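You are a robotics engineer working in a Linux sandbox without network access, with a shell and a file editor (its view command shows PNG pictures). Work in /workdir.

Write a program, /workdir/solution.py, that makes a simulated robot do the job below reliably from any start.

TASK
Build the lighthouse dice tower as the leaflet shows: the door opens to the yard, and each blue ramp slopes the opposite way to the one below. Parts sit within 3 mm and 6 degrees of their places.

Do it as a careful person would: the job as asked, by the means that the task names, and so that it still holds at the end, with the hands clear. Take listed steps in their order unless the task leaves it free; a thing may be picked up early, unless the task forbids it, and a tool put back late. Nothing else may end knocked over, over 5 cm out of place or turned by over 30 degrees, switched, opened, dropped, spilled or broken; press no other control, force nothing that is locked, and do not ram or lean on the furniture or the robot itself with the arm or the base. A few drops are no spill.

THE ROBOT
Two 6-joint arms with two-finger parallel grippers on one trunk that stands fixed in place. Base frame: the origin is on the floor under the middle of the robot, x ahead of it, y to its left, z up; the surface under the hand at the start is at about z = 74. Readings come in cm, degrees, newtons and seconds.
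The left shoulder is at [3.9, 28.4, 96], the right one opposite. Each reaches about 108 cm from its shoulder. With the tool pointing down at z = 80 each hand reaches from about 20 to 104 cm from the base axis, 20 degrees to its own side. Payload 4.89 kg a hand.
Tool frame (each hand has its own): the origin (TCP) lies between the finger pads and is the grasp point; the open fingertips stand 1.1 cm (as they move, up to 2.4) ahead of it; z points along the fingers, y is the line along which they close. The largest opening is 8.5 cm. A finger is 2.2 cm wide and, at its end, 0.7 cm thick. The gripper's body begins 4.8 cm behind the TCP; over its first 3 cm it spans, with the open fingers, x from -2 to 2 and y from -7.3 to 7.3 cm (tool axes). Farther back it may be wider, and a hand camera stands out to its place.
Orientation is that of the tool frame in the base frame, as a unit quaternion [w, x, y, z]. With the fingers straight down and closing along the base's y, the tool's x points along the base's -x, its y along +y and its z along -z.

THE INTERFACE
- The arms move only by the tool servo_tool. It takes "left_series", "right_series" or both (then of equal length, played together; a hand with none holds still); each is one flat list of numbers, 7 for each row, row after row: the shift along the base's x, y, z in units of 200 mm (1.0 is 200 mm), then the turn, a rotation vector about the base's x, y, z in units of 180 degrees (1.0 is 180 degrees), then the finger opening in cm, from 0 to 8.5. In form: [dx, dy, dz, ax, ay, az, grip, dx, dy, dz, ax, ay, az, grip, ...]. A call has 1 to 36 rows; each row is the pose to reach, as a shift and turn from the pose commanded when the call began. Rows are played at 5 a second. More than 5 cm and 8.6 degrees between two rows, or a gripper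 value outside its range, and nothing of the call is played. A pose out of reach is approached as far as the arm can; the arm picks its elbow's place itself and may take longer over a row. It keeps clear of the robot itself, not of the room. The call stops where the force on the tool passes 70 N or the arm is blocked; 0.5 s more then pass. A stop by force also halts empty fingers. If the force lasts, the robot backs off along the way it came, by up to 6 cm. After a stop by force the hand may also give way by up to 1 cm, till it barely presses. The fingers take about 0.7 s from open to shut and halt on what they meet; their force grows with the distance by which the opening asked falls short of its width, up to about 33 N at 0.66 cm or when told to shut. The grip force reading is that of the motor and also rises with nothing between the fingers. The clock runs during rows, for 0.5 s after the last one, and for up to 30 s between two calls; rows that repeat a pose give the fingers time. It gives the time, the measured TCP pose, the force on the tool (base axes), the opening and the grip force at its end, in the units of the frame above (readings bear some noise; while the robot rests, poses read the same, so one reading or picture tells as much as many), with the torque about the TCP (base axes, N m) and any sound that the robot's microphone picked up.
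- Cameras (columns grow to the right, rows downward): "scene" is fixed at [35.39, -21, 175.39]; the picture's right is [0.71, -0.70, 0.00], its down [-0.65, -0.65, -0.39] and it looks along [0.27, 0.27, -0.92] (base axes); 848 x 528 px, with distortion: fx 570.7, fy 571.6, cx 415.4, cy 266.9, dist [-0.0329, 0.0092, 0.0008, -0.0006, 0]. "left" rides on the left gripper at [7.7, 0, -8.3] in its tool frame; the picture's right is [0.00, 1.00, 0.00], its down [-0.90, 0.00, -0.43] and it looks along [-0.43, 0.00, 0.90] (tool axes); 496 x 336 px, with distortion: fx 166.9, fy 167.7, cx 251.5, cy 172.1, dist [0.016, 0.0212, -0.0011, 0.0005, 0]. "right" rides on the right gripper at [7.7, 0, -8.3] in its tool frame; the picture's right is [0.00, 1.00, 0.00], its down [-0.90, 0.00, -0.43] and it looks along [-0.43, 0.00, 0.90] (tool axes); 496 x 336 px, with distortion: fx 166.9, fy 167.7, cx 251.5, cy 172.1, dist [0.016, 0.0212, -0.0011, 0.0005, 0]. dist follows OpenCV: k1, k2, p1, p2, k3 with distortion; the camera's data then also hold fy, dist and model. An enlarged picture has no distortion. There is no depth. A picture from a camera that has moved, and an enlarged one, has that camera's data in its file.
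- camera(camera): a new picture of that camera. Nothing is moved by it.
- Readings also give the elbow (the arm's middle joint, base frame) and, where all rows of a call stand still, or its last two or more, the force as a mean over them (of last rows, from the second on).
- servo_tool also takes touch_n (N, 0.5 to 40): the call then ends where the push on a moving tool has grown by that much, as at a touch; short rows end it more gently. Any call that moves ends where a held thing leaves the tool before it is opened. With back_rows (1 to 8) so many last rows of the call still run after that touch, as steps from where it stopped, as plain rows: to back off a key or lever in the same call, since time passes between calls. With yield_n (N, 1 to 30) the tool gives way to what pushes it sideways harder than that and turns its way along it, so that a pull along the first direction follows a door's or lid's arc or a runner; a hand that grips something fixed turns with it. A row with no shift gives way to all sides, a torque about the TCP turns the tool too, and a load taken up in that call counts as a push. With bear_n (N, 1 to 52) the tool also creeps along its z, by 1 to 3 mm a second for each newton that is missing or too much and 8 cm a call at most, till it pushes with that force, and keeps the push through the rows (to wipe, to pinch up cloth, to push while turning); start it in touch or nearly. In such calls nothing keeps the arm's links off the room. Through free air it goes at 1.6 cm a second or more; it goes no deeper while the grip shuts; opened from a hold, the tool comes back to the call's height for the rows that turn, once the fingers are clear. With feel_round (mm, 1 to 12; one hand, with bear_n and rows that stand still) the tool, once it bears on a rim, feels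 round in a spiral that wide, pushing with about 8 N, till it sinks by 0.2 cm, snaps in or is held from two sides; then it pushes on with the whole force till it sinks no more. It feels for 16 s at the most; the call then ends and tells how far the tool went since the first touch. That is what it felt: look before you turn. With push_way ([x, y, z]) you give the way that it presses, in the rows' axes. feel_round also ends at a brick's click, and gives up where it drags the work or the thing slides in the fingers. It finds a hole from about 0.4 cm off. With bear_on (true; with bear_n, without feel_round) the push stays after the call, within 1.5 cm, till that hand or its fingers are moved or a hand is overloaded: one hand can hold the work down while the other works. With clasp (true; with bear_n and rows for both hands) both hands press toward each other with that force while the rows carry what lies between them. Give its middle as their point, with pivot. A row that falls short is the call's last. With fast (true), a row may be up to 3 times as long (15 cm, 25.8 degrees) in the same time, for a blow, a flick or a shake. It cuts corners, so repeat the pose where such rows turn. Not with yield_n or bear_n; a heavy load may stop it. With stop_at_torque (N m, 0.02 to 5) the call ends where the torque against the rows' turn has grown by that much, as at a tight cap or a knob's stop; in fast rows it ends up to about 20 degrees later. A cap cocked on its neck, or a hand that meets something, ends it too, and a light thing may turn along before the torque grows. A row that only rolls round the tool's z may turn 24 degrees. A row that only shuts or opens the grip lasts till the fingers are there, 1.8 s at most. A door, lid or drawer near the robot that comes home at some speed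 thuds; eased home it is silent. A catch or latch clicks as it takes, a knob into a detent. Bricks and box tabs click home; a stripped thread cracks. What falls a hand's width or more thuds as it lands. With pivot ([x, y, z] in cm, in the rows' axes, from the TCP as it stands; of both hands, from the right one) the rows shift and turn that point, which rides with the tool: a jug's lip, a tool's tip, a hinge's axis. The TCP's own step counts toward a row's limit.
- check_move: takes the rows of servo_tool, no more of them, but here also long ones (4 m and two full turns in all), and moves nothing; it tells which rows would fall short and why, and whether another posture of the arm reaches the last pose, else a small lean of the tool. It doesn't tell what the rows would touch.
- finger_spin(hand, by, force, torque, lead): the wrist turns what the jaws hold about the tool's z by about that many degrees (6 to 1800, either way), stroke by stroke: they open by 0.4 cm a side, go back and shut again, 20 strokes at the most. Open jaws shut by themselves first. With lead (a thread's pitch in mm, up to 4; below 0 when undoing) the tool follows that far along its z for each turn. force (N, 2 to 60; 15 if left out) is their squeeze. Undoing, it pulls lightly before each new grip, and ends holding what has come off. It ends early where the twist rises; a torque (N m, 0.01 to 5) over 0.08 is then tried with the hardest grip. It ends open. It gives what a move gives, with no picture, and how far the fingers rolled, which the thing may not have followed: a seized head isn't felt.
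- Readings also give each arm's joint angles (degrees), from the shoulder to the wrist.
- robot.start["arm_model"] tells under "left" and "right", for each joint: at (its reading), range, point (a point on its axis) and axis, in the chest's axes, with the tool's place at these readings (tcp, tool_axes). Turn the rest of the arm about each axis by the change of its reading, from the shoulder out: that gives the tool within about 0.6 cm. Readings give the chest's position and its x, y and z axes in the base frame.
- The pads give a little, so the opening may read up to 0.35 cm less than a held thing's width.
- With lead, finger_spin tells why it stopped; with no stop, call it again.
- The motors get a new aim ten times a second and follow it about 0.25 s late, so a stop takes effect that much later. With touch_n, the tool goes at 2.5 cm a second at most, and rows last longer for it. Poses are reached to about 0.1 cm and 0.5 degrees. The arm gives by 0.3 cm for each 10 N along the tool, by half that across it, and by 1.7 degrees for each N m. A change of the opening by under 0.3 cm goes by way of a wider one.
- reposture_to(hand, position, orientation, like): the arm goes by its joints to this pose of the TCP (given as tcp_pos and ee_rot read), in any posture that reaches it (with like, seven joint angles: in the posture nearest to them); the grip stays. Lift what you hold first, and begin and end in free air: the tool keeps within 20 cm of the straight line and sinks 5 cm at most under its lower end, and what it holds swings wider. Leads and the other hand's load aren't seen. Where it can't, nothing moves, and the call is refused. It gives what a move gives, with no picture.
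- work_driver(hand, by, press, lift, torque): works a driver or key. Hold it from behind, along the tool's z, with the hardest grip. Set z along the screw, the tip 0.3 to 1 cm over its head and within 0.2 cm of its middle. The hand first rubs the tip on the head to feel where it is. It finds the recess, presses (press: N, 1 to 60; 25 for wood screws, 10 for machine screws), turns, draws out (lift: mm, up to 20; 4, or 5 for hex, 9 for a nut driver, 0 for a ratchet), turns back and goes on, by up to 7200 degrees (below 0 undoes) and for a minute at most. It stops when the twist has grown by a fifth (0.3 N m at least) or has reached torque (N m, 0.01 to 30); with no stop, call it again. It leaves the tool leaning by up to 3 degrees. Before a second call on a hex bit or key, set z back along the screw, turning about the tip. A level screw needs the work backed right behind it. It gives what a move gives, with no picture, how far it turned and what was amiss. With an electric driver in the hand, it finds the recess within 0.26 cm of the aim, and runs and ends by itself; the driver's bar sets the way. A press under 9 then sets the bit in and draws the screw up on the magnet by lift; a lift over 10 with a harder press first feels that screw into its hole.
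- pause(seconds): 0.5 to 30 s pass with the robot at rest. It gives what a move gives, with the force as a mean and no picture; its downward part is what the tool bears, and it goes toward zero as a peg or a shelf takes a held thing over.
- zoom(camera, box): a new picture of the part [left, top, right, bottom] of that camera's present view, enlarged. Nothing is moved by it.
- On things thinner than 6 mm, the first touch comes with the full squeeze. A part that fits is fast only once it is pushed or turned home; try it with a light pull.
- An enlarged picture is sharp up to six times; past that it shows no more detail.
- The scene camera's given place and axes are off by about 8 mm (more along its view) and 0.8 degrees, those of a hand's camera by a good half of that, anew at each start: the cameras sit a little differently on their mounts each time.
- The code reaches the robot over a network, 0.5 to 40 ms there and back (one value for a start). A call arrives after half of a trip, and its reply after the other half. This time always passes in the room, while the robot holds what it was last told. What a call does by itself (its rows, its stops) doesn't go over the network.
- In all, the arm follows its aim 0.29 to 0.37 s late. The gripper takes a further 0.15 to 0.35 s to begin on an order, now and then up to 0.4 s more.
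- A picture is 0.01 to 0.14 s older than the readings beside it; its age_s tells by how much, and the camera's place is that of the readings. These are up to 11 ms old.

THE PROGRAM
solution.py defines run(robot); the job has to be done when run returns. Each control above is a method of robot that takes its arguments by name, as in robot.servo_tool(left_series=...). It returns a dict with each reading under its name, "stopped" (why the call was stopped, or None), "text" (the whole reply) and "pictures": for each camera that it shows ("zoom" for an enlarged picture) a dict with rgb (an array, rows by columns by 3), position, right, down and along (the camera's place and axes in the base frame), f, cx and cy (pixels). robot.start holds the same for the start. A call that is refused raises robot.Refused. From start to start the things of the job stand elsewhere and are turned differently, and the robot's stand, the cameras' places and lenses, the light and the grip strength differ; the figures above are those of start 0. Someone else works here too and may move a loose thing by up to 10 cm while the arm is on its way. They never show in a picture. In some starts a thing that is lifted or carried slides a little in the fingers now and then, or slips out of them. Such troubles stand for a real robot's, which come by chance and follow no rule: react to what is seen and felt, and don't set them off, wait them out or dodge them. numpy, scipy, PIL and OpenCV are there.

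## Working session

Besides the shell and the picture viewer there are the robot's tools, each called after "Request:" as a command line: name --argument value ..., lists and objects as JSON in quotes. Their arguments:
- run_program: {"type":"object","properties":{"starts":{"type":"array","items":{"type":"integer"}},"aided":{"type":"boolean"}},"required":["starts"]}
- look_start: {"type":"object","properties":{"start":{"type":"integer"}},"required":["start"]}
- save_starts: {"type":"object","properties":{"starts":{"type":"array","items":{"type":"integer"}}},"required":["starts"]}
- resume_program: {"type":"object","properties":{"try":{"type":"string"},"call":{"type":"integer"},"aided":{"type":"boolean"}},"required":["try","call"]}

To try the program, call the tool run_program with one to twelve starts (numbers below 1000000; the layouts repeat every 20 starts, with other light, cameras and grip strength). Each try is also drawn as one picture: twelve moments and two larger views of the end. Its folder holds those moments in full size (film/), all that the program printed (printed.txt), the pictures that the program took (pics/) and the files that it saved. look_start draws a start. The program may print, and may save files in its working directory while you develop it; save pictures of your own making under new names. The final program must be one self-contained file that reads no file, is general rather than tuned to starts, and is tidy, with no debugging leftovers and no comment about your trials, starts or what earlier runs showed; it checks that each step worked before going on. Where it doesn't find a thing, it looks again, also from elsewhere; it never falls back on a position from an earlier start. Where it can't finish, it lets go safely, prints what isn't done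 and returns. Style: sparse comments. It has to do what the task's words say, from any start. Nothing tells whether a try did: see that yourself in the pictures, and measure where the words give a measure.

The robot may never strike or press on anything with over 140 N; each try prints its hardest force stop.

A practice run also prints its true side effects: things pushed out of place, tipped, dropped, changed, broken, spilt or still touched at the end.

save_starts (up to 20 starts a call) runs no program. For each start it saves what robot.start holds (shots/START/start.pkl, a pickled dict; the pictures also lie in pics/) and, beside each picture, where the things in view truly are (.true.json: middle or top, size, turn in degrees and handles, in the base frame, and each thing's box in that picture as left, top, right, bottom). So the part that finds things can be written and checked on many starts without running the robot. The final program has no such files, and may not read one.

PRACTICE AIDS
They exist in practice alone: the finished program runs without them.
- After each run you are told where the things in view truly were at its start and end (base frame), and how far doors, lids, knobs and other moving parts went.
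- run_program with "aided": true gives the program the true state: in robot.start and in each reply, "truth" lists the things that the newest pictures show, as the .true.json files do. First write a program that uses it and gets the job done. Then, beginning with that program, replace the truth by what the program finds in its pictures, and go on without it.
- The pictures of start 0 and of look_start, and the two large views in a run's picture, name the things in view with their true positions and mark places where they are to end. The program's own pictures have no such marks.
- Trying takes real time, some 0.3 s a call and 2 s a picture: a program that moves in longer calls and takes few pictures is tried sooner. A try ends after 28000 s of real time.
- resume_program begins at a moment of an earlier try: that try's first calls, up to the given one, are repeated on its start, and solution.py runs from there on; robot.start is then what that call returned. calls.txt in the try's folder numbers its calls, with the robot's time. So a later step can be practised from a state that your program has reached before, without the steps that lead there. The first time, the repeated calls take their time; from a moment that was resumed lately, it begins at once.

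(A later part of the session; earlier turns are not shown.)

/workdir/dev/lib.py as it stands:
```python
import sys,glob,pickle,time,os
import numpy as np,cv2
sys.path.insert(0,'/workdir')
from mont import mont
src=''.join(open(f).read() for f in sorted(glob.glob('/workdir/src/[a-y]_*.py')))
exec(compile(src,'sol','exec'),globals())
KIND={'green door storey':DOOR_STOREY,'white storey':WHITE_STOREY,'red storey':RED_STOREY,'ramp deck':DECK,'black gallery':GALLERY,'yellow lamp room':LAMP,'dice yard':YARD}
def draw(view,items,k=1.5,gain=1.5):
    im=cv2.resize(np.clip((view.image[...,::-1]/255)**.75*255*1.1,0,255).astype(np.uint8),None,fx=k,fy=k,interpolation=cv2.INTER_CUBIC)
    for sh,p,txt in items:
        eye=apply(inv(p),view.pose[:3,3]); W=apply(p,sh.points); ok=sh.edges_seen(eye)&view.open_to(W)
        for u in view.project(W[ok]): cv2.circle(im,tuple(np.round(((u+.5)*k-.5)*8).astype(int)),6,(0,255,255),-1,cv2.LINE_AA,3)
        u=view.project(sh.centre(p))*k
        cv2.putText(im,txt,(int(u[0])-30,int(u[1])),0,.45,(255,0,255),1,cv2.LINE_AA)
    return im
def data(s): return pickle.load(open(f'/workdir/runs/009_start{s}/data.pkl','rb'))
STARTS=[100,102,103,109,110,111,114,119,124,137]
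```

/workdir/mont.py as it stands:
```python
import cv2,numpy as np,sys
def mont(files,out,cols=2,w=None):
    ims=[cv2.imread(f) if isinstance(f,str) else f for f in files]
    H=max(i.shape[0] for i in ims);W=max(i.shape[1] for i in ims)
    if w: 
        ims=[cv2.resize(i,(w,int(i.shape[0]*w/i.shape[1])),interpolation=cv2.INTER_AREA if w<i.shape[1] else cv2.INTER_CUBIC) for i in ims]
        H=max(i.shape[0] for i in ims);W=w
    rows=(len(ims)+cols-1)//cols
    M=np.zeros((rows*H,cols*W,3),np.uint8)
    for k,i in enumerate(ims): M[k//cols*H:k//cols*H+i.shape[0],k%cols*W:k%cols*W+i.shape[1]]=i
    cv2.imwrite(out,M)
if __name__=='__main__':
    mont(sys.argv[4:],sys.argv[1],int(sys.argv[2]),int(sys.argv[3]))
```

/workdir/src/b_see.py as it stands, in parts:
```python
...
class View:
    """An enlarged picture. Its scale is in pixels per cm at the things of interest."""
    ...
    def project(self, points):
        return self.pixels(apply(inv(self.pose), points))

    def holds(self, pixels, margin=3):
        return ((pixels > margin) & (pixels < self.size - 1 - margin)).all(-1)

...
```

View /workdir/pics/a.png

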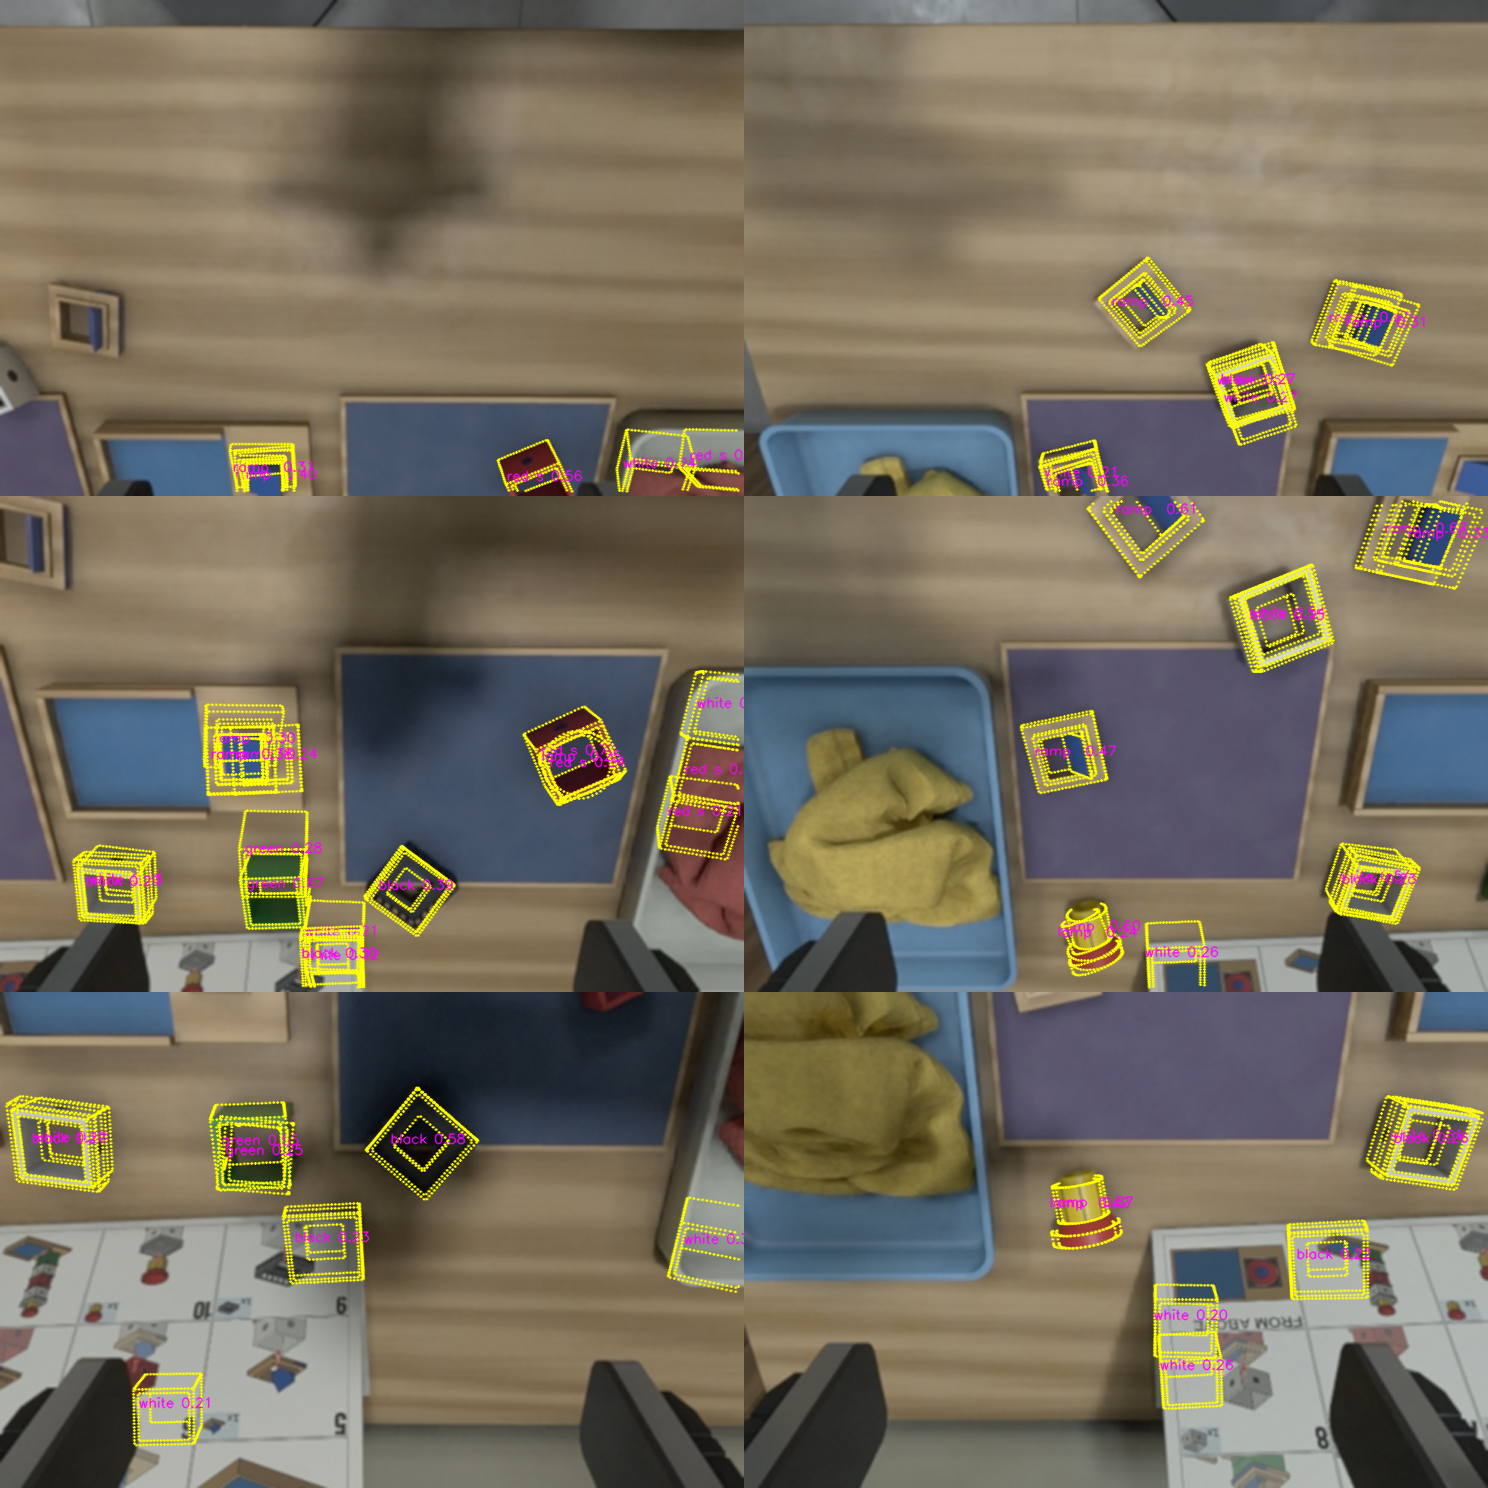

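```bash
cd /workdir/dev; export OMP_NUM_THREADS=1 OPENBLAS_NUM_THREADS=1; (python3 t1.py 102 103 109 110 111 > o1.txt &  python3 -m cProfile -o prof t1.py 114 119 124 137 > o2.txt; wait); cat o1.txt o2.txt | sed 's/np.float64//g;s/array//g;s/[()]//g;s/  */ /g'; python3 -c "
import pstats;pstats.Stats('prof').sort_stats('tottime').print_stats(12)" | tail -20
```

```text
== 102 31.6
 green do [53.5, -7.8, 77.4] 0 [0.7, 0.51, 0.5, 0.39, 0.22, 0.19, 0.19] [ 0.2, -0.4, -0.8], 0, 0
 ramp dec [51.1, 41.0, 76.5] 0 [0.55] [ 0.3, 0.1, -1.3], 6, 1
 white st [50.4, 25.6, 76.9] 0 [0.76, 0.67] [ 0.3, -0.1, -1.5], 1, 180
 ramp dec [46.1, -24.1, 76.1] 12 [0.62, 0.3] [ 0.1, -0.5, -0.4], 12, 0
 red stor [62.6, 29.9, 76.9] 0 [0.79, 0.68, 0.36] [ 0.3, -0.2, -1.4], 1, 180
 ramp dec [43.3, 1.9, 75.6] 0 [0.72, 0.48] [ 0.2, -0.2, -1.5], 1, 0
 white st [54.8, -18.0, 76.9] 0 [0.75, 0.67] [ 0.1, -0.5, -0.6], 1, -90
 black ga [68.5, 5.7, 75.3] 0 [0.54, 0.47, 0.32, 0.31] [ 0.3, -0.2, -1.6], 1, 0
 yellow l [84.0, -24.0, 76.6] 0 [0.6, 0.55, 0.19, 0.13] [ 0.7, -0.5, -1.2], 0, 171
 false ['green', 0.23, [51.1, -5.1, 77.7], 'white', 0.33, [86.6, -8.5, 75.5], 'red s', 0.28, [ 86. , -24.9, 74.8], 'ramp ', 0.36, [57.1, 12. , 74.5], 'black', 0.38, [ 55.3, -18.2, 75.1], 'lamp ', 0.28, [63.2, 30.1, 75.5]]
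== 103 60.9
 green do [53.0, 9.1, 76.5] 0 [0.65, 0.45, 0.28, 0.25, 0.19, 0.13] [ 0.7, -0.2, -0.1], 1, 0
 ramp dec [52.9, -6.3, 75.6] 0 [0.45, 0.39, 0.16, 0.16] [-0.1, 1.4, -1.9], 20, 7
 white st [76.8, 34.9, 76.9] 0 [0.69, 0.65] [ 0.4, -0.1, 0.2], 1, -90
 ramp dec [50.3, -22.5, 75.6] 0 [0.52, 0.42] [-0.1, 0.5, 0.5], 2, 0
 red stor [59.9, 28.6, 76.9] 0 [0.72, 0.67, 0.26] [ 0.6, -0.1, 0. ], 1, 0
 ramp dec [62.3, -31.1, 76.5] 0 [0.51, 0.42] [0. , 0.4, 0. ], 19, -1
 white st [83.4, -24.8, 76.5] 11 [0.69, 0.69] [0. , 0.5, 0.1], 11, 0
 black ga [70.1, 23.9, 76.2] 0 [0.6, 0.46] [ 0.5, -0.1, 0.2], 7, -93
 yellow l [80.1, 6.8, 76.6] 0 [0.66, 0.59, 0.56, 0.15, 0.14, 0.1] [ 0.9, -0.1, -0.1], 1, 142
 false ['green', 0.14, [50.7, 5.2, 77.6], 'white', 0.39, [70.7, 23.9, 76.4], 'red s', 0.34, [83.4, 5.6, 73.9], 'ramp ', 0.38, [66.4, 7.5, 76.4], 'black', 0.33, [77.7, 35.6, 74.5], 'lamp ', 0.26, [60.7, 28.5, 76.9]]
== 109 90.8
 green do [67.7, -2.4, 76.5] 0 [0.71, 0.63, 0.25, 0.2, 0.14] [-0.1, -0.3, -0.3], 0, 0
 ramp dec [68.6, 9.2, 75.6] 0 [] []
 white st [66.3, 20.0, 76.9] 0 [0.62, 0.39] [ 0.6, -0.1, 0.6], 6, 179
 ramp dec [43.7, -23.1, 75.6] 0 [0.64, 0.35] [-0.2, -0.3, -0.8], 1, 0
 red stor [45.7, 24.4, 76.5] 9 [0.57, 0.14] [0.5, 0.1, 0.7], 9, -89
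 ramp dec [67.9, -31.2, 76.5] 0 [0.72, 0.38] [-0.5, -0.3, -0.1], 2, -1
 white st [57.3, -16.0, 76.9] 0 [0.79, 0.6, 0.52, 0.42] [-0.2, -0.4, -0.2], 1, -180
 black ga [73.4, 29.6, 75.5] 4 [0.49, 0.44] [ 0.8, 0.4, -0.6], 7, -90
 yellow l [68.0, -18.6, 77.5] 0 [0.49, 0.13] [-0.2, -0.3, -0.2], 0, 30
 false ['green', 0.24, [69.9, -5.3, 78.4], 'white', 0.27, [ 76.9, -18.6, 75.6], 'red s', 0.31, [ 69.5, -18.5, 75.3], 'ramp ', 0.36, [55.9, 6. , 77.6], 'black', 0.31, [ 57.4, -16.2, 76.5], 'lamp ', 0.14, [45.6, 25. , 78.5]]
== 110 120.9
 green do [51.0, -32.8, 77.0] 10 [0.57, 0.46, 0.35] [ 0.7, -1. , -0.7], 22, -1
 ramp dec [43.4, 26.4, 75.6] 0 [0.43] [ 0.4, -0.5, -0.9], 23, 3
 white st [58.4, 30.6, 76.9] 0 [0.7, 0.59] [ 0.3, -0.6, 0. ], 1, 89
 ramp dec [82.7, -28.4, 75.6] 0 [0.46, 0.32] [-0.3, -0.3, 0.5], 0, 1
 red stor [59.7, 18.3, 76.9] 0 [0.58, 0.58] [ 0.4, -1. , -0.3], 7, -93
 ramp dec [76.8, -2.3, 75.6] 0 [0.28, 0.27, 0.17] [-0.3, -0.2, 0. ], 5, 3
 white st [60.7, -24.6, 76.9] 0 [0.78, 0.78] [-0.2, -0.2, 0.3], 1, -180
 black ga [72.9, 32.0, 76.2] 0 [0.49, 0.48] [ 0.3, -0.2, -0.4], 8, -1
 yellow l [47.3, -11.5, 76.6] 0 [0.69, 0.2] [-0.4, -0.3, 0.2], 1, 92
 false ['green', 0.28, [ 53.4, -34.7, 74.1], 'white', 0.29, [83.5, 7.7, 77.7], 'red s', 0.26, [ 47.5, -10.7, 75.5], 'ramp ', 0.34, [61.9, 6.2, 75.7], 'black', 0.31, [ 61.1, -24.8, 74.5], 'lamp ', 0.21, [60.3, 18. , 78.4]]
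== 111 149.2
 green do [66.0, -25.1, 77.4] 0 [0.61, 0.42, 0.26, 0.23] [-0.4, -0.4, 0. ], 2, -1
 ramp dec [62.7, 26.9, 76.5] 0 [0.68, 0.65] [-0.7, 0. , -0.3], 1, -1
 white st [79.9, 39.1, 76.7] 13 [0.75, 0.7] [-0.9, 0.2, 0. ], 13, 180
 ramp dec [50.8, -11.8, 75.6] 0 [0.65, 0.32, 0.29, 0.25] [-0.3, -0.1, -0.8], 1, 0
 red stor [78.3, 26.5, 76.9] 0 [0.72, 0.72, 0.29] [-1. , 0. , -0.1], 0, -90
 ramp dec [90.2, -22.3, 75.6] 0 [0.5, 0.5, 0.39] [ 0.1, -0.5, -0.6], 3, -2
 white st [55.4, -29.6, 76.4] 11 [0.61, 0.61] [-0.4, -0.5, -0.1], 11, 88
 black ga [77.8, 17.1, 75.8] 13 [0.56, 0.48] [-1. , 0.1, 0.2], 13, 90
 yellow l [77.9, -2.5, 76.6] 0 [0.66, 0.57, 0.53, 0.44, 0.26, 0.14, 0.1, 0.09] [-0.9, -0.1, 0. ], 0, 28
 false ['white', 0.29, [59.6, 53.2, 77.5], 'red s', 0.28, [77.5, -2.8, 76.2], 'ramp ', 0.42, [66.3, 12.1, 74.8], 'black', 0.3, [79. , 39.1, 76.6], 'green', 0.15, [ 63.2, -26.8, 78.5], 'lamp ', 0.3, [76.3, 26.5, 79.1]]
== 114 33.8
 green do [45.3, -11.5, 77.0] 8 [0.59] [ 0.6, 0.1, -1.2], 7, 1
 ramp dec [69.4, 1.0, 75.6] 0 [0.69, 0.64, 0.22] [ 0.6, -0.1, 0. ], 2, 0
 white st [71.3, 37.2, 76.7] 17 [0.72, 0.72] [ 0.8, -0.1, -0.2], 16, -90
 ramp dec [67.3, -9.5, 76.5] 0 [0.46, 0.44] [ 0.7, 0.3, -1.4], 8, -1
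 red stor [62.6, 37.3, 76.9] 0 [0.71, 0.67, 0.23] [ 0.7, -0.1, -0.1], 1, 180
 ramp dec [68.0, -27.3, 76.5] 0 [0.45] [ 0.6, -0.1, -1.2], 8, -1
 white st [40.7, -25.3, 76.0] 0 [0.6] [ 0.8, -0.2, -1.2], 6, -179
 black ga [62.0, 22.9, 76.2] 0 [0.62, 0.61] [ 0.7, -0.1, 0. ], 2, -90
 yellow l [63.7, -18.2, 77.5] 0 [0.52, 0.3] [ 0.6, 0. , -0.7], 1, -13
 false ['white', 0.33, [79.4, 4.7, 77.4], 'red s', 0.37, [ 66.5, -17.6, 74.5], 'ramp ', 0.42, [72.1, -0.6, 73.1], 'black', 0.29, [77. , 25.5, 76.8], 'lamp ', 0.26, [63.4, 37.1, 77. ], 'green', 0.22, [47.3, -9.9, 75.8]]
== 119 63.4
 green do [49.9, -17.4, 76.5] 0 [0.65, 0.49, 0.2] [ 0.4, -0.2, 0. ], 1, 0
 ramp dec [78.4, 2.0, 75.6] 0 [0.56, 0.55, 0.26] [ 0.2, -0.4, 0.5], 7, 3
 white st [60.0, 32.5, 76.9] 0 [0.75, 0.51] [ 0. , -0.4, -0.2], 1, 0
 ramp dec [78.6, -9.5, 76.2] 13 [0.68, 0.58, 0.44] [ 0.2, -0.4, 0.1], 14, 1
 red stor [47.8, 17.7, 76.0] 0 [0.63] [ 0.2, -0.3, -0.2], 6, -178
 ramp dec [54.0, -28.0, 75.6] 0 [0.39, 0.36] [ 0.4, -0.2, -0.4], 4, 1
 white st [51.1, -1.5, 76.0] 0 [0.63, 0.56, 0.52, 0.46, 0.4, 0.18] [ 0.1, -0.5, 0. ], 1, 90
 black ga [67.1, 22.3, 76.2] 0 [0.55, 0.45] [ 0.3, -0.5, -0.6], 7, 90
 yellow l [72.4, -32.1, 77.5] 0 [0.64, 0.49] [ 0.5, -0.3, -0.1], 3, -96
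 false ['white', 0.35, [87.8, -9.8, 77.9], 'red s', 0.32, [ 74.2, -33.5, 75.7], 'ramp ', 0.41, [68.1, 6.3, 74.2], 'black', 0.38, [61.7, 32.6, 73.1], 'lamp ', 0.24, [47.6, 17.5, 77.7], 'green', 0.11, [ 45.6, -18.4, 76.3]]
== 124 95.4
 green do [53.8, -13.9, 77.4] 0 [0.68, 0.44, 0.22] [ 0.6, -0.1, -0.3], 0, 0
 ramp dec [73.1, 3.0, 75.6] 0 [0.67, 0.63, 0.63, 0.49, 0.38, 0.31, 0.23] [-0.2, -0.5, 0.5], 2, 0
 white st [70.3, 19.8, 76.9] 0 [0.78, 0.73] [-0.3, -0.4, 0.5], 1, -180
 ramp dec [60.8, -22.3, 76.5] 0 [0.68, 0.67] [ 0.8, -0.1, -0.5], 2, 0
 red stor [62.2, 27.3, 76.9] 0 [0.75, 0.75] [-0.3, -0.4, 0.4], 1, -91
 ramp dec [75.9, -29.9, 76.4] 20 [0.65, 0.59, 0.2] [ 0.8, -0.2, -0.8], 18, 0
 white st [54.2, -30.2, 76.9] 0 [0.71, 0.62, 0.36] [ 0.6, -0.1, -0.3], 1, 1
 black ga [77.6, 36.1, 75.8] 14 [0.45, 0.4] [-0.2, -0.2, 0.1], 13, 95
 yellow l [72.0, -16.3, 77.5] 0 [0.64, 0.42] [ 0.8, 0.1, -0.4], 7, 29
 false ['white', 0.28, [82.9, -0.8, 77.1], 'red s', 0.38, [66. , 27.5, 74.3], 'ramp ', 0.37, [60.8, 5.8, 78.2], 'black', 0.36, [70.3, 19.2, 76.3], 'lamp ', 0.3, [62.2, 27. , 77.1], 'green', 0.32, [ 57.1, -11.8, 74.2]]
== 137 132.1
 green do [82.8, -6.4, 76.5] 0 [0.72, 0.69, 0.66, 0.46, 0.22, 0.15] [0. , 0.4, 0.1], 1, 0
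 ramp dec [94.5, 27.5, 75.6] 0 [0.38] [ 0.2, 0.8, -0.2], 0, 1
 white st [78.5, 29.3, 76.9] 0 [0.67, 0.51] [ 0.5, 0.9, -0.7], 2, 0
 ramp dec [79.6, -19.2, 76.5] 0 [0.69, 0.68, 0.3] [-0.3, 0.3, 0.5], 0, 0
 red stor [66.8, 26.8, 76.9] 0 [0.55, 0.39] [ 0.5, 1. , -0.9], 8, 93
 ramp dec [98.0, -32.5, 75.6] 0 [0.56] [-0.1, 0.3, 0.2], 1, 0
 white st [68.8, -37.8, 76.9] 0 [0.69] [-0.2, 0.2, 0.2], 0, 90
 black ga [82.2, 8.6, 75.9] 15 [0.58, 0.55, 0.51, 0.37] [ 0.5, 0.7, -0.7], 15, -179
 yellow l [67.2, -18.0, 77.5] 0 [0.53, 0.23, 0.08] [-0.2, 0.3, 0.4], 1, -79
 false ['white', 0.36, [66.6, 41. , 77.1], 'red s', 0.32, [ 68.6, -17. , 75.8], 'black', 0.36, [ 68.4, -37.5, 77.2], 'green', 0.28, [88.6, -6. , 74.9], 'ramp ', 0.43, [72.7, 4.3, 74.9], 'lamp ', 0.24, [67.2, 27.8, 76.5]]
         4711944 function calls (4689272 primitive calls) in 136.635 seconds

   Ordered by: internal time
   List reduced from 2290 to 12 due to restriction <12>

   ncalls  tottime  percall  cumtime  percall filename:lineno(function)
     2183   28.453    0.013   96.890    0.044 sol:336(rate)
    23665   24.341    0.001   24.341    0.001 sol:317(pixels)
   136018   21.520    0.000   21.520    0.000 {method 'reduce' of 'numpy.ufunc' objects}
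    35825   10.568    0.000   10.568    0.000 {remap}
    12053    8.895    0.001   26.046    0.002 sol:323(holds)
     4732    5.134    0.001   16.366    0.003 sol:364(match_edges)
    13751    4.281    0.000    5.337    0.000 sol:135(in_sight)
    12165    3.815    0.000   13.080    0.001 sol:326(coarse)
     9237    3.807    0.000    3.807    0.000 sol:349(<genexpr>)
      773    2.174    0.003   20.155    0.026 sol:396(fit)
      288    2.169    0.008    2.169    0.008 {GaussianBlur}
       24    1.386    0.058    2.655    0.111 /workdir/dev/lib.py:8(draw)
```

```bash
cd /workdir/dev; cat > t2.py <<'E'
from lib import *
ims=[]
for s,c in [(109,[68.6,9.2,75.6]),(110,[76.8,-2.3,75.6]),(110,[43.4,26.4,75.6]),(103,[52.9,-6.3,75.6]),(103,[62.3,-31.1,76.5]),(119,[54,-28,75.6]),(114,[68,-27.3,76.5]),(137,[94.5,27.5,75.6])]:
    shots,tr=data(s); n=0
    for x in shots:
        if x['tag']!='survey': continue
        v=View(x['pic'],45,np.eye(4)); u=v.project(np.array(c))
        if v.holds(u,15) and n<2:
            n+=1
            for im in (v.image[...,::-1]*1.4,cv2.cvtColor(v.colours[BLUE]*255,cv2.COLOR_GRAY2BGR)):
                ims.append(cv2.resize(cv2.getRectSubPix(np.clip(im,0,255).astype(np.uint8),(90,90),tuple(u)),(230,230),interpolation=cv2.INTER_CUBIC))
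mont(ims,'../pics/a.png',6,230)
E
python3 t2.py
```

```text
(no output)
```

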